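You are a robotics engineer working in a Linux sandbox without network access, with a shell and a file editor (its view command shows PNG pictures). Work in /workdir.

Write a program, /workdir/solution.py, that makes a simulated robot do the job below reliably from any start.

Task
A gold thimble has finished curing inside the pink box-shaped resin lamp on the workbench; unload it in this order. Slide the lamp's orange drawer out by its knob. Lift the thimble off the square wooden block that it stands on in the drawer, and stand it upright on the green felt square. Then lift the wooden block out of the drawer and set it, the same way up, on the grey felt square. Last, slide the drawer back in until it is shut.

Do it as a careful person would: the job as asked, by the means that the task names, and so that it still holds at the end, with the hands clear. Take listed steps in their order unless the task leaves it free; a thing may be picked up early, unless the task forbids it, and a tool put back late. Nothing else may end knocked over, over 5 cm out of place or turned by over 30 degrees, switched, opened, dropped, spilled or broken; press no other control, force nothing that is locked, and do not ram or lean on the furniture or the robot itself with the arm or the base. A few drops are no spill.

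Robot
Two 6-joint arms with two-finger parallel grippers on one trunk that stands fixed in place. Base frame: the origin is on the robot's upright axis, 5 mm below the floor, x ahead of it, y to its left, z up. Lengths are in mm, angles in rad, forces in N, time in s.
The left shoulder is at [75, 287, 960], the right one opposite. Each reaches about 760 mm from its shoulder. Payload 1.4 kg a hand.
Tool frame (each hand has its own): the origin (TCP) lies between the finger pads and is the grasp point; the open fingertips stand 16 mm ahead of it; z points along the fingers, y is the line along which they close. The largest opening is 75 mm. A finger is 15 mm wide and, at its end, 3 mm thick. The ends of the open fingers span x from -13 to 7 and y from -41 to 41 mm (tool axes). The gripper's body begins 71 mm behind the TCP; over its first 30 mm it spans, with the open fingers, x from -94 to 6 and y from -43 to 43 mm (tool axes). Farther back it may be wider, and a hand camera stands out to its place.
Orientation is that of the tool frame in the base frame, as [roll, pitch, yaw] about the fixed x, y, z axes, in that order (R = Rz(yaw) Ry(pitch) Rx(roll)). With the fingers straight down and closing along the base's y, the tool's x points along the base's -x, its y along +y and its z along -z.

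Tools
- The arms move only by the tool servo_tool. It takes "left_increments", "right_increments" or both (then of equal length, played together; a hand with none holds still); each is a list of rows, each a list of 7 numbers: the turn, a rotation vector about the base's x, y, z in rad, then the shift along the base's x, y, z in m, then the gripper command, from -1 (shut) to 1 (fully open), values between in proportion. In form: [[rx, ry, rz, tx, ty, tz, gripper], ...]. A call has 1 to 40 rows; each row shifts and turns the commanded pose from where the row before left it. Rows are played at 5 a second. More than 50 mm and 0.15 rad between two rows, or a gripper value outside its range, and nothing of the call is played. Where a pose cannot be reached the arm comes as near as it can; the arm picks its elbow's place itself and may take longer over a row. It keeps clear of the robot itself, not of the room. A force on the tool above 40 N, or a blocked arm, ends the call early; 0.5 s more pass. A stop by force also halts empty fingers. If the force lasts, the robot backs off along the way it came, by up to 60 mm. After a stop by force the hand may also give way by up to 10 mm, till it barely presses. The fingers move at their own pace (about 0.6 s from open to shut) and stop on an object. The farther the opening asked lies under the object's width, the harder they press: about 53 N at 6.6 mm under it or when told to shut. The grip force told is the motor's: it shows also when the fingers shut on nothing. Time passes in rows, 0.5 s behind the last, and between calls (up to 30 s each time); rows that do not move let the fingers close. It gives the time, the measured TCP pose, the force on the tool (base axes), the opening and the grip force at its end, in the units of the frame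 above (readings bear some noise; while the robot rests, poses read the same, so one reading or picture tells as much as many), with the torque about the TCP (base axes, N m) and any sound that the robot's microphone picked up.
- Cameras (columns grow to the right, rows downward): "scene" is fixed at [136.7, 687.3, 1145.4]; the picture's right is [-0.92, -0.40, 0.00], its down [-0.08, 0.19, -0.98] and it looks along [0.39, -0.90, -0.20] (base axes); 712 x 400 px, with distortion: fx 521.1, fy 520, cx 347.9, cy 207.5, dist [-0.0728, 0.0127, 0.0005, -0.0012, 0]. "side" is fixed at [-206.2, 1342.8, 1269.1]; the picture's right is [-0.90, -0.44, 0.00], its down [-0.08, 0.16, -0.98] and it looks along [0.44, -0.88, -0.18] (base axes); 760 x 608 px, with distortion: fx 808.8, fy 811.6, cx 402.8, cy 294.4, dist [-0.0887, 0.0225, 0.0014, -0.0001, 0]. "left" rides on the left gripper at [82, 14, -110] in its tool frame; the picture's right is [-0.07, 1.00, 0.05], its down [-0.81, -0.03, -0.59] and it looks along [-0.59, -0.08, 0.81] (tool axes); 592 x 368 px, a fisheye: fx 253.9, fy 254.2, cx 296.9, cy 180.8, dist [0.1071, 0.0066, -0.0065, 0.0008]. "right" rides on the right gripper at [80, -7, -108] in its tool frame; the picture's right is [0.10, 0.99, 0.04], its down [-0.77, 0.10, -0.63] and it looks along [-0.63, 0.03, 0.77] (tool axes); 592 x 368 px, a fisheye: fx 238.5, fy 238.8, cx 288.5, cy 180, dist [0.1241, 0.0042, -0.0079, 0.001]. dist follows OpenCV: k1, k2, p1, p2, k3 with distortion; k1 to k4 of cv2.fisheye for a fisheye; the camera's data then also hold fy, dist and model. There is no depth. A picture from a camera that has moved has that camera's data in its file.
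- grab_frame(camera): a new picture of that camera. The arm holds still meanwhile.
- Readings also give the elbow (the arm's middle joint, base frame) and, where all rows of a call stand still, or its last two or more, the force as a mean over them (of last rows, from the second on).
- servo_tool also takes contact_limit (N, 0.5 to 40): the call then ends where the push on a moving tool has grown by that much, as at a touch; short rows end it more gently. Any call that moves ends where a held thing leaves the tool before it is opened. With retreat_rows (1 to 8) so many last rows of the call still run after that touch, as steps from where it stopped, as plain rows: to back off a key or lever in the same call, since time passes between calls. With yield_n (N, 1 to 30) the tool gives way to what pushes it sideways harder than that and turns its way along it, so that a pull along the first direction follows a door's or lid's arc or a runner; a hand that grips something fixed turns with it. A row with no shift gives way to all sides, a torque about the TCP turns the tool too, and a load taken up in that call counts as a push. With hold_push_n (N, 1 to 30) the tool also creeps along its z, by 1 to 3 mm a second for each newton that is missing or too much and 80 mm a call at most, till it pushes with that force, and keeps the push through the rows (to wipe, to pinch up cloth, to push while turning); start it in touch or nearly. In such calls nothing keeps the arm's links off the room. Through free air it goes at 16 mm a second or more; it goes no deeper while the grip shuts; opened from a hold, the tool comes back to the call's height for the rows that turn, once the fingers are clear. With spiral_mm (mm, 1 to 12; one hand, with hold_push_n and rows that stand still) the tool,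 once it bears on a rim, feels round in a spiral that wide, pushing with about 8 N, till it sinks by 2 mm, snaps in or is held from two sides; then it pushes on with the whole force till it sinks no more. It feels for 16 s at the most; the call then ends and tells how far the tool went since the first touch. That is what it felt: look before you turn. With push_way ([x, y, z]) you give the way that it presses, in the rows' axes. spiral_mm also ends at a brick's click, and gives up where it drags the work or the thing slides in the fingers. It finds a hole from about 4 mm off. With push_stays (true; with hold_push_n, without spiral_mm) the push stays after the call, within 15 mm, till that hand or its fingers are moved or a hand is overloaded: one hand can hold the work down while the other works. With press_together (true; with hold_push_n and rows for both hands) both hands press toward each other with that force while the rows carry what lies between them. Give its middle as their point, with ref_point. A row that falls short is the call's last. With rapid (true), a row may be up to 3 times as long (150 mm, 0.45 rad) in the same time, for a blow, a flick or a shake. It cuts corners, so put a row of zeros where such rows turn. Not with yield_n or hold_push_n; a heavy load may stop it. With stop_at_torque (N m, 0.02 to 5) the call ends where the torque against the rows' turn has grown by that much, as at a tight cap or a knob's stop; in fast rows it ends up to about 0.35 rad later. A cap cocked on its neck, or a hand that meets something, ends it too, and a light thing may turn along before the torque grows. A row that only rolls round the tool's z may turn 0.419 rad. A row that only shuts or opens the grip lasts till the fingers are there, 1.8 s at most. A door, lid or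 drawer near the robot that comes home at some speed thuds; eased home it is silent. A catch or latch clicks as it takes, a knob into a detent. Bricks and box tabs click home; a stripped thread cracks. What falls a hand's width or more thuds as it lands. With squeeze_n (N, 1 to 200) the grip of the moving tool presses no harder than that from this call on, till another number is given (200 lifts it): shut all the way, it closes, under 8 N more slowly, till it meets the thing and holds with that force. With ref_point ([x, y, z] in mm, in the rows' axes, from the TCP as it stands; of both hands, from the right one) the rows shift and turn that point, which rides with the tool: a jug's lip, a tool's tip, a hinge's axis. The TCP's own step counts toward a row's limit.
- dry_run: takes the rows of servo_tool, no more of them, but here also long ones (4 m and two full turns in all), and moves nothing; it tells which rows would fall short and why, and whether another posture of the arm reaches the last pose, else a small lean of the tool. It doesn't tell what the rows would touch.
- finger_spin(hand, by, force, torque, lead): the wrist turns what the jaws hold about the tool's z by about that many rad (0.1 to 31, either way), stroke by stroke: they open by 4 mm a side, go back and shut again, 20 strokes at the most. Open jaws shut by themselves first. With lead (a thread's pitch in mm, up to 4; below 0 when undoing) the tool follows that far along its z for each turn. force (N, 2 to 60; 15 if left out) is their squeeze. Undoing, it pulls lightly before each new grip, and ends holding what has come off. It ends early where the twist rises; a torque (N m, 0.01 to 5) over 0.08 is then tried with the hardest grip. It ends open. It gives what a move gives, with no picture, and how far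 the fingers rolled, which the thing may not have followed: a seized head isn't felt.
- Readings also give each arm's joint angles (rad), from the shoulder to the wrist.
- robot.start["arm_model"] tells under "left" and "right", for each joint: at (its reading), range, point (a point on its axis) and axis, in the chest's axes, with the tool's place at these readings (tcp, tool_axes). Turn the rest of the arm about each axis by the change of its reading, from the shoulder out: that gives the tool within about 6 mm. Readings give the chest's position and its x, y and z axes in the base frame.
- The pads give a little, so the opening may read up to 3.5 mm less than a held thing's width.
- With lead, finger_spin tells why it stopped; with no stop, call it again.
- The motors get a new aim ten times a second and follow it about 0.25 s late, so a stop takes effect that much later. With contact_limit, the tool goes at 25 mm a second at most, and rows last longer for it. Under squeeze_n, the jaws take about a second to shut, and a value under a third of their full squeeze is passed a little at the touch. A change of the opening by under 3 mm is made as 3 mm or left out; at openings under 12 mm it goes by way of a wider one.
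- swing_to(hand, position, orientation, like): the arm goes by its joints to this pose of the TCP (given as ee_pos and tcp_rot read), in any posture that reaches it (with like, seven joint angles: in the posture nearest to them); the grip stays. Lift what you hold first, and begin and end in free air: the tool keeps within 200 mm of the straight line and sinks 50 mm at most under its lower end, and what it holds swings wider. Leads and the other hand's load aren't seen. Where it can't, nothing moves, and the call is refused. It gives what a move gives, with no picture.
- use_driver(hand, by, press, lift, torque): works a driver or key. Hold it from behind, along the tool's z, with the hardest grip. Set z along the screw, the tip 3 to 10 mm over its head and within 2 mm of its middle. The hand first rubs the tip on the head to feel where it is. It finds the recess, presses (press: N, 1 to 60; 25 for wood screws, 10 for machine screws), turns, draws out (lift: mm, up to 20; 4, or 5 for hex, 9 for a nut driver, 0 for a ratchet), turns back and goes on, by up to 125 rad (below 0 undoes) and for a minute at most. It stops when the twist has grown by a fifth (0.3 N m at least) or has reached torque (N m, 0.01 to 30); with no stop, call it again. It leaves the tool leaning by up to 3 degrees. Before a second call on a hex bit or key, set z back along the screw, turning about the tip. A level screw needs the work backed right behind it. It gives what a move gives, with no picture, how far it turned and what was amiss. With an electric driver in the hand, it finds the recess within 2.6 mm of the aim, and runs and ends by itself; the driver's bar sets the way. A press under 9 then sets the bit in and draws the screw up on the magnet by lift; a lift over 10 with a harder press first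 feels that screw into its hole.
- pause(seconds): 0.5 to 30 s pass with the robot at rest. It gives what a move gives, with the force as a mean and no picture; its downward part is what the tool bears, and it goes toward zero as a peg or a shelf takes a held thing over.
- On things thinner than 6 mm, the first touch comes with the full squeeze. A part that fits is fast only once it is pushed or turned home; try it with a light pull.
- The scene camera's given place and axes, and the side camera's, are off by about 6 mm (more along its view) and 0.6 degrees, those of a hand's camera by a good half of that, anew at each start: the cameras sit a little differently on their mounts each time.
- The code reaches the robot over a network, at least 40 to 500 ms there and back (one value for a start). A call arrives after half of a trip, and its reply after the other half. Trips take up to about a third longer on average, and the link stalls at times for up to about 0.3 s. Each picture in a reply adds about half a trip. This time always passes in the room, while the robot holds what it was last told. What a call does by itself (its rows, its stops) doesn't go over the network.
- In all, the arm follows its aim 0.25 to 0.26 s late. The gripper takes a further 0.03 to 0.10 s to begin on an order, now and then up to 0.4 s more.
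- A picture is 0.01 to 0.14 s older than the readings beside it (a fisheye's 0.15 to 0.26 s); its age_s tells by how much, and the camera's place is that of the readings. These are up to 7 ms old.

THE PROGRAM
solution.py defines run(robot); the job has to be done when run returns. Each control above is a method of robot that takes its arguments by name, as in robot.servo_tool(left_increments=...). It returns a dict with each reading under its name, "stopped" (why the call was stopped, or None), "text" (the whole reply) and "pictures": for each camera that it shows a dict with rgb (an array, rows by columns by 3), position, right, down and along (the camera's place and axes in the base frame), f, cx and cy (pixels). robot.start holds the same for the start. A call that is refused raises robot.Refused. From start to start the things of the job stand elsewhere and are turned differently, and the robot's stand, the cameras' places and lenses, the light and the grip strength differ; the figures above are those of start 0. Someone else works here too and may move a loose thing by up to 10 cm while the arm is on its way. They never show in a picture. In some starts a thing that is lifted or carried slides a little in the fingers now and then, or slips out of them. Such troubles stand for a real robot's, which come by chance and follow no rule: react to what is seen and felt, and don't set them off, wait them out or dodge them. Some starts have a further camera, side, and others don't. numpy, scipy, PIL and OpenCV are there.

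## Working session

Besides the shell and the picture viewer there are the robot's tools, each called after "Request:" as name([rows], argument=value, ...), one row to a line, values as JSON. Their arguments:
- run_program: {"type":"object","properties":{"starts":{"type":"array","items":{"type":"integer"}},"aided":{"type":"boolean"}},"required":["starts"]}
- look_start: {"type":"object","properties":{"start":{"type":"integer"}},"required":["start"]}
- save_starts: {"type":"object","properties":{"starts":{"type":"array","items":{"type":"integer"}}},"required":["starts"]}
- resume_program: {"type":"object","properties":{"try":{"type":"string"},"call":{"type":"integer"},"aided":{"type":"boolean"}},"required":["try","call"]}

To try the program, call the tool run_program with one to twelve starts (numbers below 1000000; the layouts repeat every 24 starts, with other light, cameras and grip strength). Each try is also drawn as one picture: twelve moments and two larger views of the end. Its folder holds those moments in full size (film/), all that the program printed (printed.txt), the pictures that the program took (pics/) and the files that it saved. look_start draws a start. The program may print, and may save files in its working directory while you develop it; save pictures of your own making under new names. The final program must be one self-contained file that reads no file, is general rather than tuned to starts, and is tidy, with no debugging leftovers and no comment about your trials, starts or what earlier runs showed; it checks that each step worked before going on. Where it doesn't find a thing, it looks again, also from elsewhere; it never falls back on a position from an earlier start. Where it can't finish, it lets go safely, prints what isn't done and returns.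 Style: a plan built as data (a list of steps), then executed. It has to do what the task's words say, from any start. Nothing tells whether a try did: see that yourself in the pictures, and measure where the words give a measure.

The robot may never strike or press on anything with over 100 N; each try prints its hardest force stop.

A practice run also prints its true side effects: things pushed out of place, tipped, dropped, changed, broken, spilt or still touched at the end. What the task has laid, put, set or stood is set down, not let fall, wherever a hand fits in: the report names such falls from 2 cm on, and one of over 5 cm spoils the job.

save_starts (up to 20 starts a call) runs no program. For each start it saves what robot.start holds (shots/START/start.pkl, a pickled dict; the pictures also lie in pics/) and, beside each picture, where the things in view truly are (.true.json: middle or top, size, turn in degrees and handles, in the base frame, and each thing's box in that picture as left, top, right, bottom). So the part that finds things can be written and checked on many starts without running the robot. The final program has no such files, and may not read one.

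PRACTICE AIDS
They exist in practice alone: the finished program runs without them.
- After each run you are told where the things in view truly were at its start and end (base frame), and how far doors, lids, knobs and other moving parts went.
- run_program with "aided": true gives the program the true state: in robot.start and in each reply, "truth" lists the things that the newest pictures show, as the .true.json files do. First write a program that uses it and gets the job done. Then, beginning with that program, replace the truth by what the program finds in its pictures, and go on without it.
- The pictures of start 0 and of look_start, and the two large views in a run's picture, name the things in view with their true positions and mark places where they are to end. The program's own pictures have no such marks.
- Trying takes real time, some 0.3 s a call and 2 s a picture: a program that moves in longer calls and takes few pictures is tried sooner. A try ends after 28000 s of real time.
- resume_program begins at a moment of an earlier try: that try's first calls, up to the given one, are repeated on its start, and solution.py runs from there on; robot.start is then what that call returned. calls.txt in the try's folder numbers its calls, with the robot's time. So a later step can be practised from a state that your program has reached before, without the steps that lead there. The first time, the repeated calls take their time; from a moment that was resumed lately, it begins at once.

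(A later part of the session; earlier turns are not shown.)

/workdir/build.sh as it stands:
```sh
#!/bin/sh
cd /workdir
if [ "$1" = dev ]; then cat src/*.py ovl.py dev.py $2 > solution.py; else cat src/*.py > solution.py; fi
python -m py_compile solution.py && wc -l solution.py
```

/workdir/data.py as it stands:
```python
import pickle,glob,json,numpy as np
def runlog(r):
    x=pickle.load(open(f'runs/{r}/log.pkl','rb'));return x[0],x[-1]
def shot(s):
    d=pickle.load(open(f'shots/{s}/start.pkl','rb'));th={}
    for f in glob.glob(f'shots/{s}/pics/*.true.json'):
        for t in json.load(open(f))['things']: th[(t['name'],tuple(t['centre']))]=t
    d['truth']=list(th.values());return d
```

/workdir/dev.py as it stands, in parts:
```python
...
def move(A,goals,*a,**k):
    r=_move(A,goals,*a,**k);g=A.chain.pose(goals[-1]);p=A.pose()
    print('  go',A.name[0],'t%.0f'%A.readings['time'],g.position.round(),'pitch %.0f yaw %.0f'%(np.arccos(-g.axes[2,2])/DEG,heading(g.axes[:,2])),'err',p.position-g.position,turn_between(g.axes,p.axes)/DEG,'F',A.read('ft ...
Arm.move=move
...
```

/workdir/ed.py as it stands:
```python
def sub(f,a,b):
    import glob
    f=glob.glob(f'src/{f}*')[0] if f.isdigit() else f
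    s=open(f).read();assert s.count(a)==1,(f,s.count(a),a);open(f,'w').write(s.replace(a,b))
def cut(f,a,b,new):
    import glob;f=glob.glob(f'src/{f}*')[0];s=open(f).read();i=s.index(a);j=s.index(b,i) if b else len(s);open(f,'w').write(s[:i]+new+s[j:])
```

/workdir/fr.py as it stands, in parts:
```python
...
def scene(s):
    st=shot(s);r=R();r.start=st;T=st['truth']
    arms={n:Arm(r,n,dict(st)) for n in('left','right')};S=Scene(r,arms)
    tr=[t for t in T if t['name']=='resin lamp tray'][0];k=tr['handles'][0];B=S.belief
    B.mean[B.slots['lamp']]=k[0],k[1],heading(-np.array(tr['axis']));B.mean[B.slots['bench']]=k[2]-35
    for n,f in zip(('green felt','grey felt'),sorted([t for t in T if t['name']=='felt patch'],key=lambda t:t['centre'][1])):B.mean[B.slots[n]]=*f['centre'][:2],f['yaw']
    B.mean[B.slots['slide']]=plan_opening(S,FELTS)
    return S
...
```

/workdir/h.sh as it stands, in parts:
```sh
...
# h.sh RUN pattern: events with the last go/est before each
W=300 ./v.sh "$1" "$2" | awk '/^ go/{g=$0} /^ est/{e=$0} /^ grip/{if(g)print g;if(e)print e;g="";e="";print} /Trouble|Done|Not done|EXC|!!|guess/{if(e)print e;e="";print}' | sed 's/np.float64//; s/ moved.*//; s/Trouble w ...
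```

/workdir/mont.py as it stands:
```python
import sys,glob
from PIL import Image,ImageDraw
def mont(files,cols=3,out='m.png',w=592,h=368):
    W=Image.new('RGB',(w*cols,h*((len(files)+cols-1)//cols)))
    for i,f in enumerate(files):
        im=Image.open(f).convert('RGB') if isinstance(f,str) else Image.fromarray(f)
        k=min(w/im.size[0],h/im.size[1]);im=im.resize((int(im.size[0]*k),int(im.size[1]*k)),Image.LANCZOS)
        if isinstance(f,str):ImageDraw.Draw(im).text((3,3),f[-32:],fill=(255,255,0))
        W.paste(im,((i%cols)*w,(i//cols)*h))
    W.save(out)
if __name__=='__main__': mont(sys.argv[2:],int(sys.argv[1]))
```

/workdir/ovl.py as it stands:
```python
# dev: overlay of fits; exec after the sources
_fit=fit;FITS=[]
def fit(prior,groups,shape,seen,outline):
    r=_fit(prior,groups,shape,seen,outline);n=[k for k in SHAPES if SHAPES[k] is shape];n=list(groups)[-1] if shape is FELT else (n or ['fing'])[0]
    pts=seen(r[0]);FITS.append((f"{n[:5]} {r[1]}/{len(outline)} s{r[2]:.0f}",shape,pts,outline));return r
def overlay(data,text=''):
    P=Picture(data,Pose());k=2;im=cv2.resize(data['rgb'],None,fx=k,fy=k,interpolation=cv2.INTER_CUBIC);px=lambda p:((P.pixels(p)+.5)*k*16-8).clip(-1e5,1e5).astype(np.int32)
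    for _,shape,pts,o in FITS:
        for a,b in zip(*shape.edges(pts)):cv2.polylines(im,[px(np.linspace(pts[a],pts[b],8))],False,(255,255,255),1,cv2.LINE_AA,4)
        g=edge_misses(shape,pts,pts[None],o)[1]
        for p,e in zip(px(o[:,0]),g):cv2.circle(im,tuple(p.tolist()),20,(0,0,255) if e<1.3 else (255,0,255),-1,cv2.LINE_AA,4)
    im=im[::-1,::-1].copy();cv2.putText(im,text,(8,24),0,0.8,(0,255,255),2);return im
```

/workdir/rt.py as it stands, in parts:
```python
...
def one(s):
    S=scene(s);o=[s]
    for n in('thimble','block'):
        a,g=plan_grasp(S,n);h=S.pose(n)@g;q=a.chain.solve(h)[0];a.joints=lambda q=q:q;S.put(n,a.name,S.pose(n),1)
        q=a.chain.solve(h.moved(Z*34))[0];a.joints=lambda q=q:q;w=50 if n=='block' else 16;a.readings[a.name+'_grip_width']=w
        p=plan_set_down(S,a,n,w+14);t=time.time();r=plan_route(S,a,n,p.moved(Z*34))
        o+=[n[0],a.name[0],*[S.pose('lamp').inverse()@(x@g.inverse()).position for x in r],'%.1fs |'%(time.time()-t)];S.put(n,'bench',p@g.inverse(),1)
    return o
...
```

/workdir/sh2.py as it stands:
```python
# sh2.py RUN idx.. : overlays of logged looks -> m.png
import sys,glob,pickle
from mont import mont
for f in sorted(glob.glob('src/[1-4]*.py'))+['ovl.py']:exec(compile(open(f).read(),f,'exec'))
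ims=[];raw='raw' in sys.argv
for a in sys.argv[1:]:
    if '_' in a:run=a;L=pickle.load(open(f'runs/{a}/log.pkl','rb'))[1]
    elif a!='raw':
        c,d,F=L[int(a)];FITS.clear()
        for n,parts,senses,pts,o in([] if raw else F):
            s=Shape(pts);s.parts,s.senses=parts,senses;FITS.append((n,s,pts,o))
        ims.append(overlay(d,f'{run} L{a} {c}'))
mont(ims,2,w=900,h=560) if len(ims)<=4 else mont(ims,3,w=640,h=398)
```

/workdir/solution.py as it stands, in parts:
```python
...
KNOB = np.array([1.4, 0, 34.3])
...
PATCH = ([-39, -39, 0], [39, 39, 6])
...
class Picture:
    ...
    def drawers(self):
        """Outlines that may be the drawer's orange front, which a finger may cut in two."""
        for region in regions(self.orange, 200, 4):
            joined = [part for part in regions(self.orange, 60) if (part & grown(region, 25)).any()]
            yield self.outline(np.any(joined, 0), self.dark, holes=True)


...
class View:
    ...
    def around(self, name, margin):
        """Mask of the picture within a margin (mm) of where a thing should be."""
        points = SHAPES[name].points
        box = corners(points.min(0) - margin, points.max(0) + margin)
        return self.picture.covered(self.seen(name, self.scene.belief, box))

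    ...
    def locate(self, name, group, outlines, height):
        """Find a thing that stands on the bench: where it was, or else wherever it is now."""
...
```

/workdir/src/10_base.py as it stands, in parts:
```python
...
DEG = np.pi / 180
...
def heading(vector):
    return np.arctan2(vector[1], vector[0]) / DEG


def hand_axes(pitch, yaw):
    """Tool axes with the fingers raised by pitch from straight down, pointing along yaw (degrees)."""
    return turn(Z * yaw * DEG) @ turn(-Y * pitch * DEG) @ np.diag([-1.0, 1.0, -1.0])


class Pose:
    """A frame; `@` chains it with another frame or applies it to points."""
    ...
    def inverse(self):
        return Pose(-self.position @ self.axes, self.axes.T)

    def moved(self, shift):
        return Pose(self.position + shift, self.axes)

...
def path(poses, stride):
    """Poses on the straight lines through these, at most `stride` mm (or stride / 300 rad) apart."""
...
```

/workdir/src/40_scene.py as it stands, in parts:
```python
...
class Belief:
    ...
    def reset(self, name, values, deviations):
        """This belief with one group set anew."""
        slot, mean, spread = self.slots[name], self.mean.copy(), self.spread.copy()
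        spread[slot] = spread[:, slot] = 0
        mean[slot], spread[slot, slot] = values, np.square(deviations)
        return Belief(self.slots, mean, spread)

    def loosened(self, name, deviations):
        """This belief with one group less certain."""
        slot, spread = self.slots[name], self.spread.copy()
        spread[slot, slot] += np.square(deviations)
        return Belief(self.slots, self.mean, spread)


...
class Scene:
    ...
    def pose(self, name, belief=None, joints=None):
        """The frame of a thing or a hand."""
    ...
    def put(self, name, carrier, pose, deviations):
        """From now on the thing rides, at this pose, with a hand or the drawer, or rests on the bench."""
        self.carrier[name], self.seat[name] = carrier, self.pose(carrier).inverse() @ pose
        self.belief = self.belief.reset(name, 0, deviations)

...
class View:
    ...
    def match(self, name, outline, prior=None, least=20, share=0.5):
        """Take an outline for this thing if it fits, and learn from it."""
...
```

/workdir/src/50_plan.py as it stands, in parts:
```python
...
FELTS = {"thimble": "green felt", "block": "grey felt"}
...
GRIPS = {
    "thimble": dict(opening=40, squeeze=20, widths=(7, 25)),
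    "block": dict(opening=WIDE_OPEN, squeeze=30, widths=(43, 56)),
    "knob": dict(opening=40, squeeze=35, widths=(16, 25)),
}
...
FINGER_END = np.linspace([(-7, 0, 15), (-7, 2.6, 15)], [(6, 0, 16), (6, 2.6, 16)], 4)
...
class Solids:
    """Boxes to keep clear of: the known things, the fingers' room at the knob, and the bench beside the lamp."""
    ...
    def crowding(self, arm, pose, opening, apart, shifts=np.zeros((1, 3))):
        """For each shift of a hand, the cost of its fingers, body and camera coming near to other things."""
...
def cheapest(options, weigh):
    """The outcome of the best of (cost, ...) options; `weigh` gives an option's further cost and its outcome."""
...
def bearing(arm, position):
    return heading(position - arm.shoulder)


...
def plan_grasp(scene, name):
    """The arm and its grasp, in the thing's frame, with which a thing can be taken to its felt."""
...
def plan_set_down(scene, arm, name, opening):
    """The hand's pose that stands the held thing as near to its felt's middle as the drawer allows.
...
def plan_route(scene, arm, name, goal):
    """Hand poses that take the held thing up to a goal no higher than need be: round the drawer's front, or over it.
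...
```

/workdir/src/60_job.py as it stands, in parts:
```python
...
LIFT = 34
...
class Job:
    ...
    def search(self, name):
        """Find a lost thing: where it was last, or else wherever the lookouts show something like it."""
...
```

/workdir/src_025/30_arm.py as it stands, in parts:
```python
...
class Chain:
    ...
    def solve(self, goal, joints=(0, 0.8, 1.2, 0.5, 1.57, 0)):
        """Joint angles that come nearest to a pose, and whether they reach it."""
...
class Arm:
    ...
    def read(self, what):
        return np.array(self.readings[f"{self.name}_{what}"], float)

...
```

View /workdir/m.png

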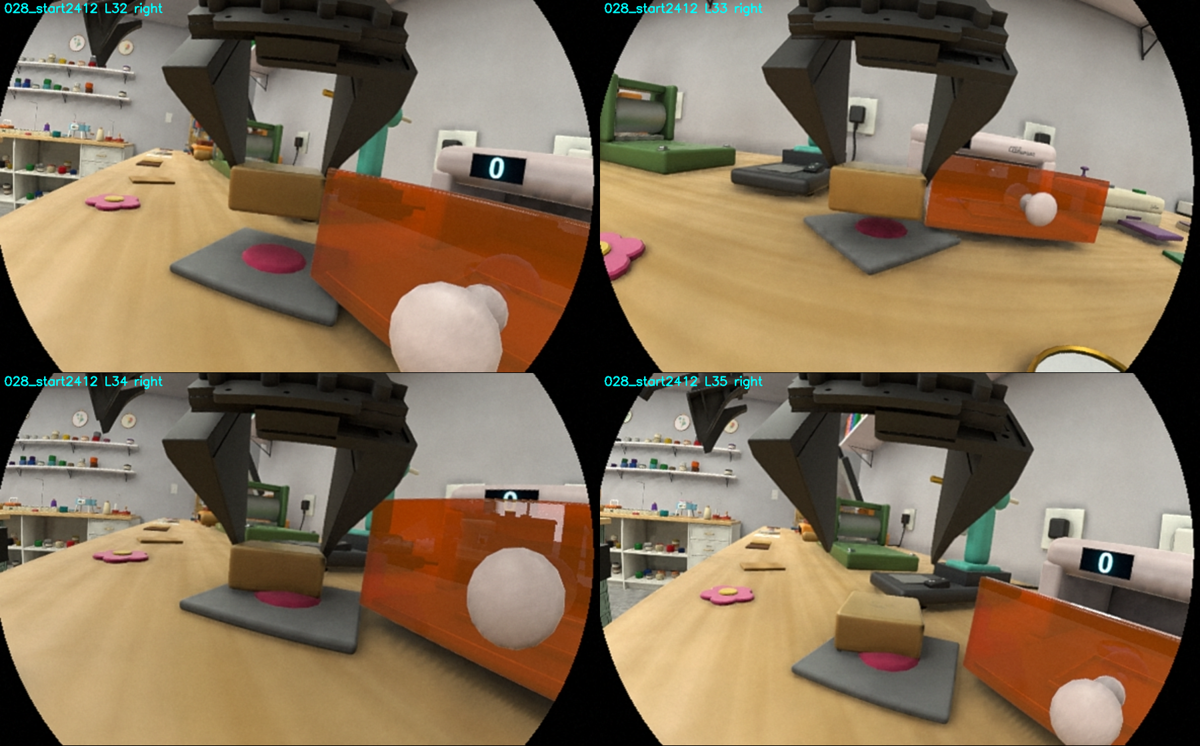

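```bash
cd /workdir && cat > rt2.py <<'E'
from fr import *
DENSE=np.linspace(np.linspace(np.linspace((-7,0,15),(-7,2.6,15),5),np.linspace((6,0,16),(6,2.6,16),5),20),np.linspace(np.linspace((-85,0,-66),(-85,20,-66),5),np.linspace((6,0,-66),(6,22,-66),5),20),40).reshape(-1,3)
def room(S,p,w,n):
    f=DENSE+Y*w/2;return Solids(S).room(p@np.vstack([f,f*(1,-1,1)]),np.zeros((1,3)),[n,'bench','block'])[0]
def one(s):
    S=scene(s);o='%2d'%s;t=time.time()
    for n in('thimble','block'):
        a,g=plan_grasp(S,n);h=S.pose(n)@g;r0=room(S,h,GRIPS[n]['opening'],n);q=a.chain.solve(h)[0];a.joints=lambda q=q:q;S.put(n,a.name,S.pose(n),1)
        q=a.chain.solve(h.moved(Z*34))[0];a.joints=lambda q=q:q;w=50 if n=='block' else 16;a.readings[a.name+'_grip_width']=w
        p=plan_set_down(S,a,n,w+14,*[True][:plan_set_down.__code__.co_argcount-4]);r=plan_route(S,a,n,p.moved(Z*34));e=p@g.inverse()
        o+=' %s p%.0f r%.0f y%.0f r%.0f off%.0f %s |'%(a.name[0],np.arccos(-h.axes[2,2])/DEG,r0,heading(p.axes[:,2]),min(room(S,p,w+14,n),20),np.linalg.norm((e.position-S.pose(FELTS[n]).position)[:2]),'hi' if max((x@g.inverse()).position[2] for x in r)-S.belief['bench'][0]>70 else 'lo');S.put(n,'bench',e,1)
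    return o+' %.0fs'%(time.time()-t)
with Pool(2) as P:
    for r in P.map(one,range(24)):print(r)
E
python rt2.py > /tmp/a.txt; python - <<'E'
from ed import sub,cut
cut('50','FINGER_END =','GRIPPER_BODY','''FINGER_END = np.linspace([(-7, 0, 15), (6, 0, 16)], [(-7, 2.6, 15), (6, 2.6, 16)], 3, axis=1)
FINGER_ROOT = np.linspace([(-85, 0, -66), (6, 0, -66)], [(-85, 20, -66), (6, 22, -66)], 3, axis=1)
FINGER_SKIN = np.linspace(np.linspace(*FINGER_END, 7), np.linspace(*FINGER_ROOT, 7), 14).reshape(-1, 3)
''')
sub('50','def plan_set_down(scene, arm, name, opening):','def plan_set_down(scene, arm, name, opening, may_swing):')
sub('50','''    return cheapest([(abs(swing) / 10 + (swing / 30) ** 2 + abs(lean), swing, lean)
                     for swing, lean in product(range(-135, 136, 15), leans)], weigh)
''','''    present = (heading(np.cross(scene.pose(arm.name).axes[:, 1], Z)) - bearing(arm, top) + 180) % 360 - 180
    return cheapest([(abs(swing) / 10 + (swing / 30) ** 2 + abs(lean), swing, lean)
                     for swing, lean in product(range(-135, 136, 15) if may_swing else [present], leans)], weigh)
''')
sub('60','''        for up in (LIFT, 25, -3):
            aim, goal = scene.pose(felt).position, plan_set_down(scene, arm, name, opening).moved(Z * up)
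            if up == LIFT:
''','''        for up, from_afar in ((LIFT + 4, True), (25, False), (-3, False)):
            aim, goal = scene.pose(felt).position, plan_set_down(scene, arm, name, opening, from_afar).moved(Z * up)
            if from_afar:
''')
sub('40','''                if self.match(name, outline, scene.belief.reset(group, start, scene.ANYWHERE), 26, 0.65):
''','''                prior = scene.belief.reset(group, start, scene.ANYWHERE).loosened("slide", 10 * (name == "drawer"))
                if self.match(name, outline, prior, 26, 0.65):
''')
sub('40','"slide": [10],','"slide": [1],')
E
python rt2.py > /tmp/b.txt; paste /tmp/a.txt /tmp/b.txt
```

```text
 0 r p51 r13 y20 r20 off1 hi | l p48 r10 y-14 r20 off0 lo | 1s	 0 r p51 r13 y20 r20 off1 hi | l p48 r10 y-14 r20 off0 lo | 1s
 1 r p39 r20 y10 r20 off0 hi | l p39 r12 y-24 r20 off0 lo | 0s	 1 r p39 r20 y10 r20 off0 hi | l p39 r12 y-24 r20 off0 lo | 0s
 2 r p36 r22 y8 r20 off0 hi | r p36 r12 y64 r8 off6 lo | 1s	 2 r p36 r22 y8 r20 off0 hi | r p36 r12 y64 r8 off6 lo | 1s
 3 r p39 r21 y20 r20 off0 hi | r p42 r12 y40 r20 off0 lo | 0s	 3 r p39 r21 y20 r20 off0 hi | r p42 r12 y40 r20 off0 lo | 0s
 4 r p36 r22 y2 r20 off0 hi | r p36 r12 y33 r4 off12 lo | 1s	 4 r p36 r22 y2 r20 off0 hi | r p36 r12 y33 r4 off12 lo | 1s
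 5 l p42 r19 y-48 r20 off0 hi | l p42 r12 y-16 r20 off0 lo | 1s	 5 l p42 r19 y-48 r20 off0 hi | l p42 r12 y-16 r20 off0 lo | 1s
 6 r p48 r15 y11 r20 off0 hi | l p45 r12 y-10 r20 off0 lo | 0s	 6 r p48 r15 y11 r20 off0 hi | l p45 r12 y-10 r20 off0 lo | 1s
 7 r p51 r13 y19 r20 off1 hi | l p45 r12 y-15 r20 off0 lo | 1s	 7 r p51 r13 y19 r20 off1 hi | l p45 r12 y-15 r20 off0 lo | 1s
 8 r p48 r16 y20 r20 off0 hi | l p51 r9 y-7 r20 off0 lo | 1s	 8 r p48 r16 y20 r20 off0 hi | l p51 r9 y-7 r20 off0 lo | 1s
 9 r p42 r19 y39 r7 off3 hi | r p45 r12 y46 r20 off0 lo | 1s	 9 r p42 r19 y39 r7 off3 hi | r p45 r12 y46 r20 off0 lo | 1s
10 l p42 r19 y-42 r20 off0 hi | l p45 r12 y-1 r20 off0 lo | 0s	10 l p42 r19 y-42 r20 off0 hi | l p45 r12 y-1 r20 off0 lo | 1s
11 r p60 r9 y11 r20 off3 hi | l p54 r3 y-12 r20 off1 lo | 3s	11 r p60 r9 y11 r20 off3 hi | l p54 r3 y-12 r20 off1 lo | 5s
12 r p51 r15 y6 r20 off1 hi | r p51 r9 y4 r7 off9 lo | 2s	12 r p51 r15 y6 r20 off1 hi | r p51 r9 y4 r7 off9 lo | 2s
13 r p45 r16 y17 r20 off0 hi | l p36 r12 y-6 r20 off0 lo | 0s	13 r p45 r16 y17 r20 off0 hi | l p36 r12 y-6 r20 off0 lo | 0s
14 r p51 r14 y19 r20 off1 hi | l p51 r-1 y-9 r20 off1 lo | 2s	14 r p51 r14 y19 r20 off1 hi | l p54 r-1 y-9 r20 off1 lo | 3s
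15 r p42 r19 y15 r20 off0 hi | r p45 r12 y43 r20 off0 lo | 1s	15 r p42 r19 y15 r20 off0 hi | r p45 r12 y43 r20 off0 lo | 1s
16 r p48 r16 y28 r7 off12 hi | l p51 r6 y-8 r20 off0 lo | 2s	16 r p48 r16 y28 r7 off12 hi | l p51 r6 y-8 r20 off0 lo | 3s
17 r p36 r21 y14 r5 off6 hi | r p39 r12 y43 r20 off0 lo | 1s	17 r p36 r21 y14 r5 off6 hi | r p39 r12 y43 r20 off0 lo | 1s
18 r p45 r16 y23 r20 off0 hi | l p45 r12 y-10 r20 off0 lo | 0s	18 r p45 r16 y23 r20 off0 hi | l p45 r12 y-10 r20 off0 lo | 0s
19 l p51 r13 y0 r6 off22 hi | l p51 r3 y-10 r20 off1 lo | 4s	19 l p51 r13 y0 r6 off22 hi | l p51 r3 y-10 r20 off1 lo | 7s
20 r p36 r22 y13 r20 off0 hi | r p36 r12 y48 r20 off0 lo | 0s	20 r p36 r22 y13 r20 off0 hi | r p36 r12 y48 r20 off0 lo | 0s
21 r p48 r15 y20 r20 off0 hi | r p51 r9 y2 r18 off21 hi | 2s	21 r p48 r15 y20 r20 off0 hi | r p51 r9 y2 r18 off21 hi | 3s
22 l p45 r17 y-43 r20 off1 hi | l p45 r12 y-18 r20 off0 lo | 2s	22 l p45 r17 y-43 r20 off1 hi | l p45 r12 y-18 r20 off0 lo | 3s
23 r p48 r15 y12 r20 off0 hi | l p45 r12 y-22 r20 off0 lo | 0s	23 r p48 r15 y12 r20 off0 hi | l p45 r12 y-22 r20 off0 lo | 1s
```

```bash
cd /workdir && cat > /tmp/q.py <<'E'
import sys;sys.path.insert(0,'.')
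from fr import *
DENSE=np.linspace(np.linspace(np.linspace((-7,0,15),(-7,2.6,15),5),np.linspace((6,0,16),(6,2.6,16),5),20),np.linspace(np.linspace((-85,0,-66),(-85,20,-66),5),np.linspace((6,0,-66),(6,22,-66),5),20),40).reshape(-1,3)
def rooms(S,p,w):
    f=DENSE+Y*w/2;o=[]
    for i in(0,4):
        so=Solids(S);so.boxes=so.boxes[i:i+1];o.append(round(so.room(p@np.vstack([f,f*(1,-1,1)]),np.zeros((1,3)),[])[0],1))
    return o
for s in(14,11,19):
  for sl in(None,103):
    S=scene(s)
    if sl and s!=19:S.belief.mean[S.belief.slots['slide']]=sl
    S.put('thimble','bench',S.pose('green felt'),1);a,g=plan_grasp(S,'block');h=S.pose('block')@g
    print(s,S.slide,a.name,g.position,'pitch %.0f yaw %.0f'%(np.arccos(-g.axes[2,2])/DEG,heading(g.axes[:,2])),'housing/plate',*rooms(S,h,75),'cost %.0f'%Solids(S).crowding(a,h,75,['block'])[0])
S=scene(12);S.belief.mean[S.belief.slots['slide']]=104.5;S.put('thimble','bench',S.pose('green felt'),1);a,g=plan_grasp(S,'block');q=a.chain.solve(S.pose('block')@g)[0];a.joints=lambda:q;S.put('block',a.name,S.pose('block'),1)
p=plan_set_down(S,a,'block',63,True);print(heading(p.axes[:,2]),S.pose('drawer').inverse()@p.position,*rooms(S,p,63))
for y in(110,116,122):
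    p=S.pose('drawer')@Pose((17,y,30),hand_axes(50,64));print(y,*rooms(S,p,63),Solids(S).crowding(a,p,63,['block']))
E
python /tmp/q.py
```

```text
14 100.0 left [-15.   2.  26.] pitch 54 yaw -6 housing/plate 44.0 -1.1 cost 84
14 103.0 left [-5.  1. 26.] pitch 54 yaw -6 housing/plate 37.0 2.9 cost 30
11 100.0 left [-10.   0.  26.] pitch 54 yaw -0 housing/plate 43.2 3.1 cost 11
11 103.0 left [-10.   0.  26.] pitch 54 yaw -0 housing/plate 46.2 3.1 cost 11
19 88.0 left [-10.   1.  27.] pitch 51 yaw -6 housing/plate 26.4 3.0 cost 18
19 88.0 left [-10.   1.  27.] pitch 51 yaw -6 housing/plate 26.4 3.0 cost 18
4.257115789124791 [ -2. 101.  33.] 114.1 6.1
110 68.9 2.4 [26.]
116 69.7 2.4 [26.]
122 71.0 2.4 [26.]
```

```bash
cd /workdir && ./build.sh dev && awk 'length>120{print FILENAME": "FNR}' src/*.py
```

```text
1469 solution.py
```

Request:
run_program(starts=[2412,2421,2416,2414], aided=true)

```text
start 2412: the program ran to its end; ended at 185 s after 142 calls; force stops 0; side effects: none; picture: runs/029_start2412/film.png
truly, at the start (base frame, mm): resin lamp tray middle [752.0, -35.0, 879.0], slid to 0.0 (shut 0.0, open 105.0); thimble middle [757.0, -35.0, 907.0], turned -88.0 degrees; felt patch middle [559.0, -244.0, 862.0], turned -104.0 degrees; printing block middle [757.0, -35.0, 885.0], turned -88.0 degrees; felt patch middle [589.0, 60.0, 862.0], turned 138.0 degrees; resin pendant middle [475.0, -96.0, 863.0], turned -66.0 degrees; resin pendant middle [471.0, -15.0, 863.0], turned -66.0 degrees; felt flower middle [476.0, 177.0, 862.0], turned -93.0 degrees; wooden tag middle [494.0, 312.0, 862.0], turned -71.0 degrees; tape cassette middle [559.0, -384.0, 868.0], turned -52.0 degrees; chipboard tag middle [489.0, -459.0, 861.0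], turned -96.0 degrees; label printer text key middle [723.0, -221.0, 911.0], slid to -0.0 (shut 0.0, open 3.0)
truly, at the end (base frame, mm): resin lamp tray middle [751.0, -35.0, 879.0], slid to 0.0 (shut 0.0, open 105.0); thimble middle [559.0, -246.0, 875.0], turned -106.0 degrees; felt patch middle [559.0, -244.0, 862.0], turned -104.0 degrees; printing block middle [577.0, 62.0, 877.0], turned -85.0 degrees; felt patch middle [589.0, 60.0, 862.0], turned 138.0 degrees; felt flower middle [476.0, 177.0, 862.0], turned -93.0 degrees; wooden tag middle [494.0, 312.0, 862.0], turned -71.0 degrees; resin pendant middle [475.0, -96.0, 863.0], turned -66.0 degrees; tape cassette middle [559.0, -384.0, 868.0], turned -52.0 degrees; resin pendant middle [471.0, -15.0, 863.0], turned -66.0 degrees; chipboard tag middle [489.0, -459.0, 861.0], turned -96.0 degrees; leather patch middle [459.0, 536.0, 862.0], turned -88.0 degrees; glue gun dock power switch middle [681.0, 152.0, 884.0], turned to -10.0 degrees (shut -10.0, open 10.0); rubber stamp middle [602.0, -470.0, 895.0], turned -144.0 degrees; glue gun trigger middle [730.0, 184.0, 959.0], slid to -0.0 (shut 0.0, open 9.0); label printer text key middle [723.0, -221.0, 911.0], slid to -0.0 (shut 0.0, open 3.0)
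truly, parts that move: resin lamp tray slides from 0 (shut) to 105 (open) mm: 0 at the start, 0 to 105 on the way, 0 at the end; label printer text key slides from 0 (shut) to 3 (open) mm: -0 at the start, -0 to -0 on the way, -0 at the end; glue gun dock power switch turns from -10 (shut) to 10 (open) degrees: -10 at the start, -10 to -10 on the way, -10 at the end; glue gun trigger slides from 0 (shut) to 9 (open) mm: -0 at the start, -0 to -0 on the way, -0 at the end; embosser crank turns from 0 (shut) to 1080 (open) degrees: 0 at the start, 0 to 0 on the way, 0 at the end; resin lamp start key slides from 0 (shut) to 3 (open) mm: -0 at the start, -0 to -0 on the way, -0 at the end; label printer print key slides from 0 (shut) to 3 (open) mm: -0 at the start, -0 to -0 on the way, -0 at the end

start 2421: the program ran to its end; ended at 292 s after 207 calls; force stops 0; side effects: none; picture: runs/029_start2421/film.png
truly, at the start (base frame, mm): resin lamp tray middle [721.0, -42.0, 887.0], slid to 0.0 (shut 0.0, open 105.0); thimble middle [726.0, -43.0, 917.0], turned -95.0 degrees; felt patch middle [424.0, -167.0, 871.0], turned -103.0 degrees; printing block middle [726.0, -43.0, 893.0], turned -95.0 degrees; felt patch middle [549.0, 0.0, 871.0], turned -142.0 degrees; felt flower middle [478.0, 205.0, 870.0], turned -93.0 degrees; wooden tag middle [504.0, 259.0, 870.0], turned -61.0 degrees; resin pendant middle [453.0, -68.0, 871.0], turned -96.0 degrees; resin pendant middle [445.0, 1.0, 871.0], turned -75.0 degrees; leather patch middle [494.0, 558.0, 870.0], turned -95.0 degrees; chipboard tag middle [411.0, -416.0, 869.0], turned -98.0 degrees; tape cassette middle [503.0, -367.0, 876.0], turned -39.0 degrees; embosser crank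 middle [628.0, 537.0, 926.0], turned to 0.0 degrees (shut 0.0, open 1080.0); glue gun dock power switch middle [671.0, 152.0, 892.0], turned to -10.0 degrees (shut -10.0, open 10.0); leather patch middle [501.0, 647.0, 870.0], turned -95.0 degrees; glue gun trigger middle [724.0, 178.0, 967.0], slid to -0.0 (shut 0.0, open 9.0)
truly, at the end (base frame, mm): resin lamp tray middle [725.0, -41.0, 887.0], slid to 0.0 (shut 0.0, open 105.0); thimble middle [424.0, -166.0, 885.0], turned -97.0 degrees; felt patch middle [424.0, -167.0, 871.0], turned -103.0 degrees; printing block middle [544.0, 6.0, 885.0], turned -122.0 degrees; felt patch middle [549.0, 1.0, 871.0], turned -142.0 degrees; felt flower middle [478.0, 205.0, 870.0], turned -93.0 degrees; wooden tag middle [504.0, 259.0, 870.0], turned -61.0 degrees; chipboard tag middle [411.0, -416.0, 869.0], turned -98.0 degrees; tape cassette middle [503.0, -367.0, 876.0], turned -39.0 degrees; resin pendant middle [453.0, -68.0, 871.0], turned -96.0 degrees; resin pendant middle [445.0, 1.0, 871.0], turned -75.0 degrees; glue gun dock power switch middle [671.0, 152.0, 892.0], turned to -10.0 degrees (shut -10.0, open 10.0); label printer print key middle [666.0, -294.0, 919.0], slid to -0.0 (shut 0.0, open 3.0); label printer text key middle [672.0, -224.0, 919.0], slid to -0.0 (shut 0.0, open 3.0); rubber stamp middle [607.0, -417.0, 903.0], turned -105.0 degrees; glue gun trigger middle [724.0, 178.0, 967.0], slid to -0.0 (shut 0.0, open 9.0)
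truly, parts that move: resin lamp tray slides from 0 (shut) to 105 (open) mm: 0 at the start, 0 to 102.5 on the way, 0 at the end; embosser crank turns from 0 (shut) to 1080 (open) degrees: 0 at the start, 0 to 0 on the way, 0 at the end; glue gun dock power switch turns from -10 (shut) to 10 (open) degrees: -10 at the start, -10 to -10 on the way, -10 at the end; glue gun trigger slides from 0 (shut) to 9 (open) mm: -0 at the start, -0 to -0 on the way, -0 at the end; label printer print key slides from 0 (shut) to 3 (open) mm: -0 at the start, -0 to -0 on the way, -0 at the end; label printer text key slides from 0 (shut) to 3 (open) mm: -0 at the start, -0 to -0 on the way, -0 at the end; resin lamp start key slides from 0 (shut) to 3 (open) mm: -0 at the start, -0 to -0 on the way, -0 at the end

start 2416: the program ran to its end; ended at 205 s after 165 calls; force stops 0; side effects: none; picture: runs/029_start2416/film.png
truly, at the start (base frame, mm): resin lamp tray middle [706.0, 6.0, 885.0], slid to 0.0 (shut 0.0, open 105.0); thimble middle [711.0, 6.0, 915.0], turned -86.0 degrees; felt patch middle [546.0, -41.0, 869.0], turned 81.0 degrees; printing block middle [711.0, 6.0, 891.0], turned -86.0 degrees; felt patch middle [497.0, 235.0, 869.0], turned -18.0 degrees; chipboard tag middle [455.0, -422.0, 867.0], turned -80.0 degrees; tape cassette middle [524.0, -382.0, 874.0], turned -141.0 degrees; felt flower middle [404.0, 201.0, 868.0], turned -80.0 degrees; resin pendant middle [429.0, 15.0, 869.0], turned -69.0 degrees; wooden tag middle [399.0, 309.0, 868.0], turned -60.0 degrees; resin pendant middle [439.0, -56.0, 869.0], turned -101.0 degrees; rubber stamp middle [619.0, -455.0, 901.0], turned -49.0 degrees; label printer print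 key middle [690.0, -251.0, 918.0], slid to -0.0 (shut 0.0, open 3.0); label printer text key middle [685.0, -181.0, 917.0], slid to -0.0 (shut 0.0, open 3.0); sign board middle [507.0, -611.0, 872.0], turned -86.0 degrees; stamps drawer middle [625.0, -522.0, 731.0], slid to 0.0 (shut 0.0, open 328.0)
truly, at the end (base frame, mm): resin lamp tray middle [709.0, 6.0, 885.0], slid to 0.0 (shut 0.0, open 105.0); thimble middle [538.0, -51.0, 883.0], turned -71.0 degrees; felt patch middle [546.0, -41.0, 869.0], turned 81.0 degrees; printing block middle [500.0, 233.0, 884.0], turned -99.0 degrees; felt patch middle [497.0, 235.0, 869.0], turned -18.0 degrees; felt flower middle [404.0, 201.0, 868.0], turned -80.0 degrees; wooden tag middle [399.0, 309.0, 868.0], turned -60.0 degrees; resin pendant middle [439.0, -56.0, 869.0], turned -101.0 degrees; chipboard tag middle [455.0, -422.0, 867.0], turned -80.0 degrees; tape cassette middle [524.0, -382.0, 874.0], turned -141.0 degrees; resin pendant middle [429.0, 15.0, 869.0], turned -69.0 degrees; glue gun dock power switch middle [627.0, 190.0, 890.0], turned to -10.0 degrees (shut -10.0, open 10.0); glue gun trigger middle [675.0, 224.0, 965.0], slid to -0.0 (shut 0.0, open 9.0); glue gun middle [700.0, 226.0, 955.0], turned -86.0 degrees; glue gun dock middle [670.0, 224.0, 886.0], turned -86.0 degrees; label printer print key middle [690.0, -251.0, 918.0], slid to -0.0 (shut 0.0, open 3.0)
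truly, parts that move: resin lamp tray slides from 0 (shut) to 105 (open) mm: 0 at the start, 0 to 101.4 on the way, 0 at the end; label printer print key slides from 0 (shut) to 3 (open) mm: -0 at the start, -0 to -0 on the way, -0 at the end; label printer text key slides from 0 (shut) to 3 (open) mm: -0 at the start, -0 to -0 on the way, -0 at the end; stamps drawer slides from 0 (shut) to 328 (open) mm: 0 at the start, 0 to 0 on the way, 0 at the end; glue gun dock power switch turns from -10 (shut) to 10 (open) degrees: -10 at the start, -10 to -10 on the way, -10 at the end; glue gun trigger slides from 0 (shut) to 9 (open) mm: -0 at the start, -0 to -0 on the way, -0 at the end; resin lamp start key slides from 0 (shut) to 3 (open) mm: -0 at the start, -0 to -0 on the way, -0 at the end; embosser crank turns from 0 (shut) to 1080 (open) degrees: 0 at the start, 0 to 0 on the way, 0 at the end

start 2414: the program ran to its end; ended at 215 s after 161 calls; force stops 0; side effects: none; picture: runs/029_start2414/film.png
truly, at the start (base frame, mm): resin lamp tray middle [739.0, -8.0, 889.0], slid to 0.0 (shut 0.0, open 105.0); felt patch middle [471.0, -156.0, 873.0], turned -6.0 degrees; printing block middle [745.0, -8.0, 895.0], turned -88.0 degrees; felt patch middle [540.0, 220.0, 873.0], turned -69.0 degrees; felt flower middle [460.0, 197.0, 872.0], turned -86.0 degrees; resin pendant middle [466.0, -63.0, 873.0], turned -120.0 degrees; resin pendant middle [456.0, 0.0, 873.0], turned -147.0 degrees; wooden tag middle [476.0, 323.0, 872.0], turned -42.0 degrees; tape cassette middle [550.0, -316.0, 878.0], turned -87.0 degrees; chipboard tag middle [477.0, -440.0, 871.0], turned -94.0 degrees; glue gun dock power switch middle [668.0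, 180.0, 894.0], turned to -10.0 degrees (shut -10.0, open 10.0)
truly, at the end (base frame, mm): resin lamp tray middle [742.0, -7.0, 889.0], slid to 0.0 (shut 0.0, open 105.0); thimble middle [472.0, -158.0, 887.0], turned -94.0 degrees; felt patch middle [471.0, -156.0, 873.0], turned -6.0 degrees; printing block middle [543.0, 217.0, 887.0], turned -100.0 degrees; felt patch middle [540.0, 220.0, 873.0], turned -69.0 degrees; felt flower middle [460.0, 197.0, 872.0], turned -86.0 degrees; wooden tag middle [476.0, 323.0, 872.0], turned -42.0 degrees; tape cassette middle [550.0, -316.0, 878.0], turned -87.0 degrees; resin pendant middle [466.0, -63.0, 873.0], turned -120.0 degrees; chipboard tag middle [477.0, -440.0, 871.0], turned -94.0 degrees; resin pendant middle [456.0, 0.0, 873.0], turned -147.0 degrees; rubber stamp middle [571.0, -434.0, 905.0], turned -141.0 degrees; glue gun dock power switch middle [668.0, 180.0, 894.0], turned to -10.0 degrees (shut -10.0, open 10.0); glue gun trigger middle [718.0, 212.0, 969.0], slid to -0.0 (shut 0.0, open 9.0); label printer text key middle [711.0, -194.0, 921.0], slid to -0.0 (shut 0.0, open 3.0); label printer print key middle [714.0, -264.0, 921.0], slid to -0.0 (shut 0.0, open 3.0)
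truly, parts that move: resin lamp tray slides from 0 (shut) to 105 (open) mm: 0 at the start, 0 to 100.9 on the way, 0 at the end; glue gun dock power switch turns from -10 (shut) to 10 (open) degrees: -10 at the start, -10 to -10 on the way, -10 at the end; glue gun trigger slides from 0 (shut) to 9 (open) mm: -0 at the start, -0 to -0 on the way, -0 at the end; embosser crank turns from 0 (shut) to 1080 (open) degrees: 0 at the start, 0 to 0 on the way, 0 at the end; embosser roller turns from 0 (shut) to 360 (open) degrees: 0 at the start, 0 to 0 on the way, 0 at the end; label printer print key slides from 0 (shut) to 3 (open) mm: -0 at the start, -0 to -0 on the way, -0 at the end; label printer text key slides from 0 (shut) to 3 (open) mm: -0 at the start, -0 to -0 on the way, -0 at the end; resin lamp start key slides from 0 (shut) to 3 (open) mm: -0 at the start, -0 to -0 on the way, -0 at the end
```

```bash
cd /workdir && for r in runs/029_*; do echo $r $(grep -c Done $r/dev.txt); grep -E "Trouble|Not done|EXC" $r/dev.txt | cut -c1-170; done; for r in runs/02[89]_*; do echo -n "$r slide during transfers: "; sed -n '/Done: slide the drawer out/,/Done: set the block/p' $r/dev.txt | awk '/true slide/{print $3}' | uniq | tr '\n' ' '; echo -n " held block z: "; grep -E "est block (left|right)" $r/dev.txt | sed 's/.*true//' | awk '{printf "%s%s ",$3,$4}'; echo; done
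```

```text
runs/029_start2412 9
runs/029_start2414 9
Trouble with 'set the block on the grey felt': the grey felt has moved
Trouble with 'set the block on the grey felt': the grey felt has moved
runs/029_start2416 9
runs/029_start2421 9
runs/028_start2402 slide during transfers: 101.4 100.9  held block z: 40.0,1) 38.0,1) 34.0,1) 5.0,1) 
runs/028_start2404 slide during transfers: 105.0  held block z: 41.0,1) 34.0,2) 30.0,1) 6.0,0) 
runs/028_start2412 slide during transfers: 105.0 87.4 82.9  held block z: 42.0,1) 29.0,3) 22.0,1) 5.0,1) 32.0,1) 39.0,1) 29.0,1) 5.0,0) 
runs/028_start2413 slide during transfers: 101.9  held block z: 42.0,1) 43.0,1) 34.0,0) 5.0,0) 
runs/028_start2419 slide during transfers: 91.1 90.5  held block z: 49.0,0) 25.0,18) 81.0,19) 31.0,18) 5.0,18) 
runs/028_start2420 slide during transfers: 100.1 99.9  held block z: 47.0,0) 37.0,1) 30.0,1) 6.0,1) 
runs/029_start2412 slide during transfers: 105.0  held block z: 43.0,0) 51.0,0) 26.0,1) 5.0,0) 
runs/029_start2414 slide during transfers: 100.9  held block z: 44.0,0) 41.0,5) 29.0,5) 5.0,5) 37.0,6) 39.0,5) 32.0,5) 5.0,4) 
runs/029_start2416 slide during transfers: 89.9 90.1  held block z: 44.0,1) 39.0,4) 26.0,4) 6.0,3) 
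runs/029_start2421 slide during transfers: 91.4  held block z: 43.0,0) 81.0,1) 30.0,1) 5.0,0) 33.0,1) 45.0,2) 27.0,3) 6.0,2) 
```

```bash
cd /workdir && sed -n '/Done: stand the thimble/,/Done: set the block/p' runs/029_start2414/dev.txt | grep -E "^  L|Trouble|grip" | sed 's/fing [^,]*,//; s/ lamp \[.*//; s/np.float64//; s/  */ /g; s/| slide.*//' | cut -c1-150; n=$(grep -B4 "has moved" runs/029_start2414/dev.txt | grep -oE "^  L[0-9]+" | tr -d ' L'); set -- $n; python sh2.py 029_start2414 $(($1-1)) $1 $(($2-1)) $2 && python -c "
from PIL import Image
im=Image.open('/workdir/m.png');im.resize((1400,int(im.size[1]*1400/im.size[0]))).save('/workdir/m.png')"
```

```text
 L28 l | drawe 142/184 s4, green 0/169 s0, lamp 40/42 s1 B0.00 | jump drawe 5.4 lamp 4.9 
 L29 l | drawe 283/313 s3, lamp 24/30 s1 B0.18 | jump drawe 2.1 lamp 2.1 
 L30 l | drawe 315/423 s2, lamp 13/26 s0 B0.11 | jump drawe 0.6 lamp 0.7 
 grip l (0,) None 31.4 moved [ 0.9 0.3 -0.7]
 L31 l | drawe 277/337 s1, lamp 22/25 s0 | jump drawe 0.9 lamp 1.2 
 L32 l | drawe 120/125 s1, green 0/110 s0, green 0/130 s0, green 39/110 s0, green 42/130 s1, grey 123/123 s1, lamp 17/18 s0 | jump drawe 4.2 grey 3.7 
 L33 l | drawe 117/120 s1, green 0/112 s0, green 0/130 s0, green 0/120 s0, green 31/112 s3, green 24/130 s1, green 38/120 s7, grey 108/109 s3, lamp 23
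 L34 l | drawe 125/142 s0, green 0/134 s0, green 35/134 s0, grey 12/57 s22, grey 40/57 s2 | jump drawe 0.6 grey 27.3 
Trouble with 'set the block on the grey felt': the grey felt has moved
 L35 r | drawe 84/91 s1, green 88/88 s1, thimb 18/23 s0 | jump drawe 3.4 green 3.3 thimb 3.2 
 grip l (0,) None 31.1 moved [ 0. -0.1 -0.1]
 L36 l | drawe 131/136 s0, green 0/106 s0, green 46/106 s0, grey 8/118 s7, grey 118/118 s1, lamp 16/19 s0 | jump drawe 1.8 grey 24.9 lamp 1.5 
Trouble with 'set the block on the grey felt': the grey felt has moved
 L37 r | drawe 88/92 s0, green 88/88 s0, grey 47/47 s0, thimb 18/22 s0 | jump drawe 1.9 green 1.7 grey 2.1 thimb 1.3 
 grip l (0,) None 31.9 moved [0. 0. 0.]
 L38 l | drawe 124/128 s1, green 0/108 s0, green 45/108 s1, grey 128/128 s2, lamp 18/20 s0 | jump drawe 2.9 grey 3.1 lamp 3.5 
 L39 l | drawe 112/118 s0, green 0/100 s0, green 26/100 s1, grey 117/117 s0, lamp 21/22 s0 | jump drawe 1.0 grey 1.0 lamp 1.3 
 L40 l | drawe 123/141 s0, green 0/131 s0, green 33/131 s0, grey 23/68 s8, grey 31/68 s1 | jump drawe 0.7 
 grip l ((63.1),) None 0.0 moved [-0.1 0.3 -0.5]
 L41 l | drawe 122/124 s1, green 0/104 s0, green 0/125 s0, green 0/129 s0, green 36/104 s0, green 42/125 s0, green 36/129 s1, lamp 12/14 s0, block 98/
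 L42 l | drawe 82/89 s1, green 49/50 s1, lamp 5/13 s0, thimb 7/13 s1, block 78/79 s4 B0.69 | jump block 1.1 drawe 0.6 green 1.4 
```

View /workdir/m.png

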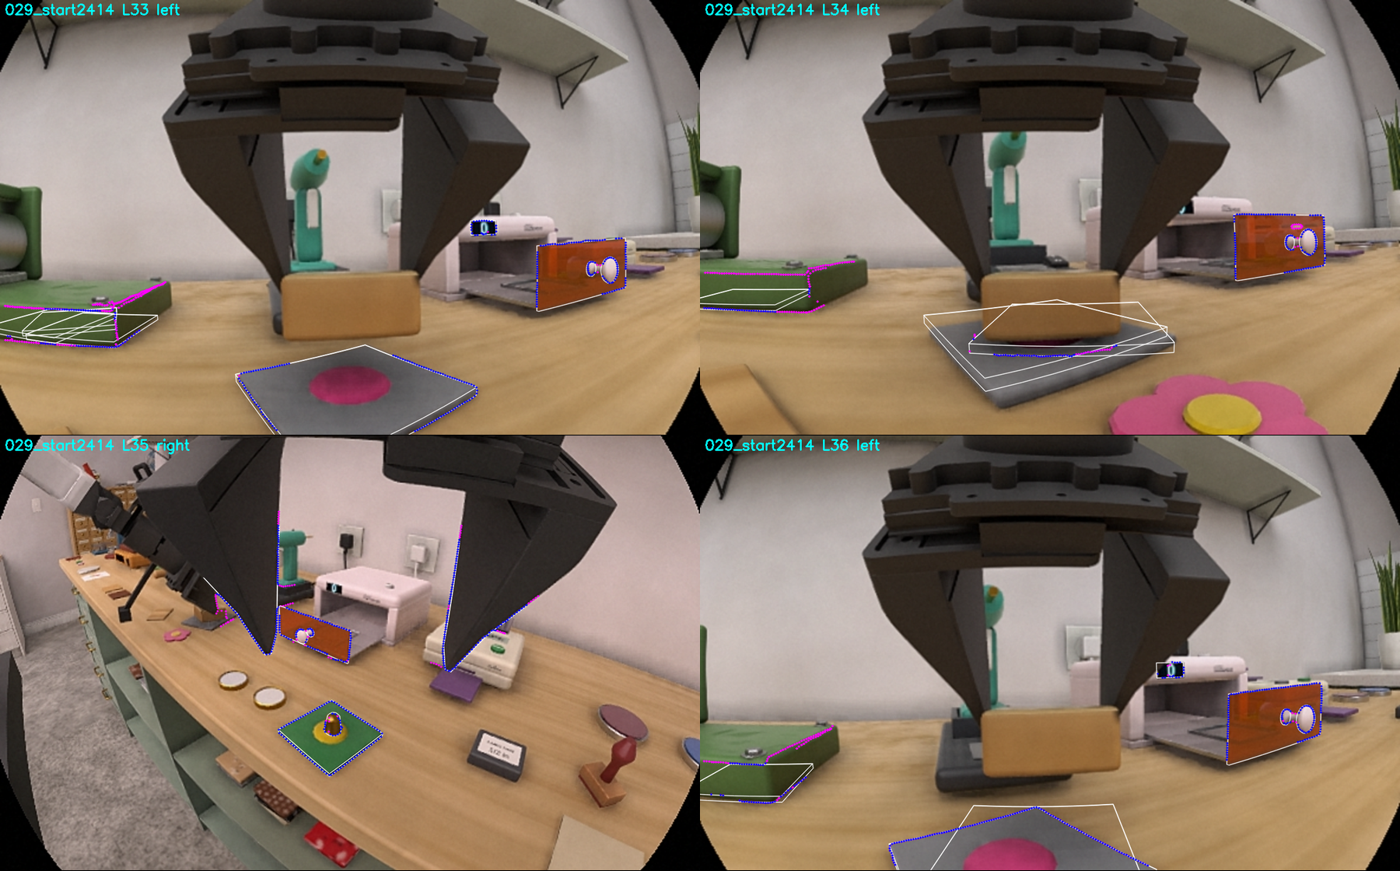

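```bash
cd /workdir && python - <<'E'
import glob,re,numpy as np
first=[];later=[]
for f in sorted(glob.glob('runs/0[12]*/dev.txt')):
    if f<'runs/016':continue
    Ls=re.findall(r'^  L(\d+) . \| (.*?)\| jump(.*?)\|',open(f).read(),re.M)
    for n in('green','grey '):
        sh=[int(a)/int(b) for i,t,j in Ls[:2] for a,b in re.findall(n+r' (\d+)/(\d+)',t) if int(a)>=26];first.append((round(max(sh+[0]),2),f[5:-8],n))
        for i,t,j in Ls[2:]:
            m=re.findall(n+r' (\d+)/(\d+)',t)
            if len(m)>1 and n in j and m[-1][1] in [x[1] for x in m[:-1]]:later.append((round(int(m[-1][0])/int(m[-1][1]),2),f[5:-8].replace('_start',':'),i,re.search(n+r' (\S+)',j)[1]))
print(sorted(first)[:8],len(first));print(sorted(later))
E
```

```text
[(0, '028_start2402', 'green'), (0.8, '023_start242', 'green'), (0.97, '019_start206', 'grey '), (0.97, '023_start244', 'grey '), (0.97, '029_start2412', 'green'), (0.98, '019_start200', 'grey '), (0.98, '019_start209', 'green'), (0.98, '019_start211', 'grey ')] 118
[(0.7, '029:2414', '34', '27.3'), (0.93, '017:6', '18', '59.7'), (0.99, '018:1', '53', '28.4'), (1.0, '029:2414', '36', '24.9')]
```

```bash
cd /workdir && python - <<'E'
from ed import sub
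sub('40','def locate(self, name, group, outlines, height):','def locate(self, name, group, outlines, height, share):')
sub('40','prior, 26, 0.65)','prior, 26, share)')
sub('40','picture.drawers(), KNOB[2])','picture.drawers(), KNOB[2], share=0.65)')
sub('40','self.around("block", 3)), PATCH[1][2])','self.around("block", 3)), PATCH[1][2], share=0.78)')
sub('60','''LIFT = 34
SHUT = 1.5
''','''LIFT = 34                              # mm by which a thing is raised off its place
SHUT = 1.5                             # mm of opening under which the drawer counts as shut
''')
E
./build.sh && awk 'length>120{print FILENAME": "FNR}' src/*.py; python -m pyflakes solution.py 2>&1 | head; grep -n "CARRY_HEIGHT\|truth\|open(" solution.py; rm -rf src_030; cp -r src src_030
```

```text
1398 solution.py
python3.13: No module named pyflakes
```

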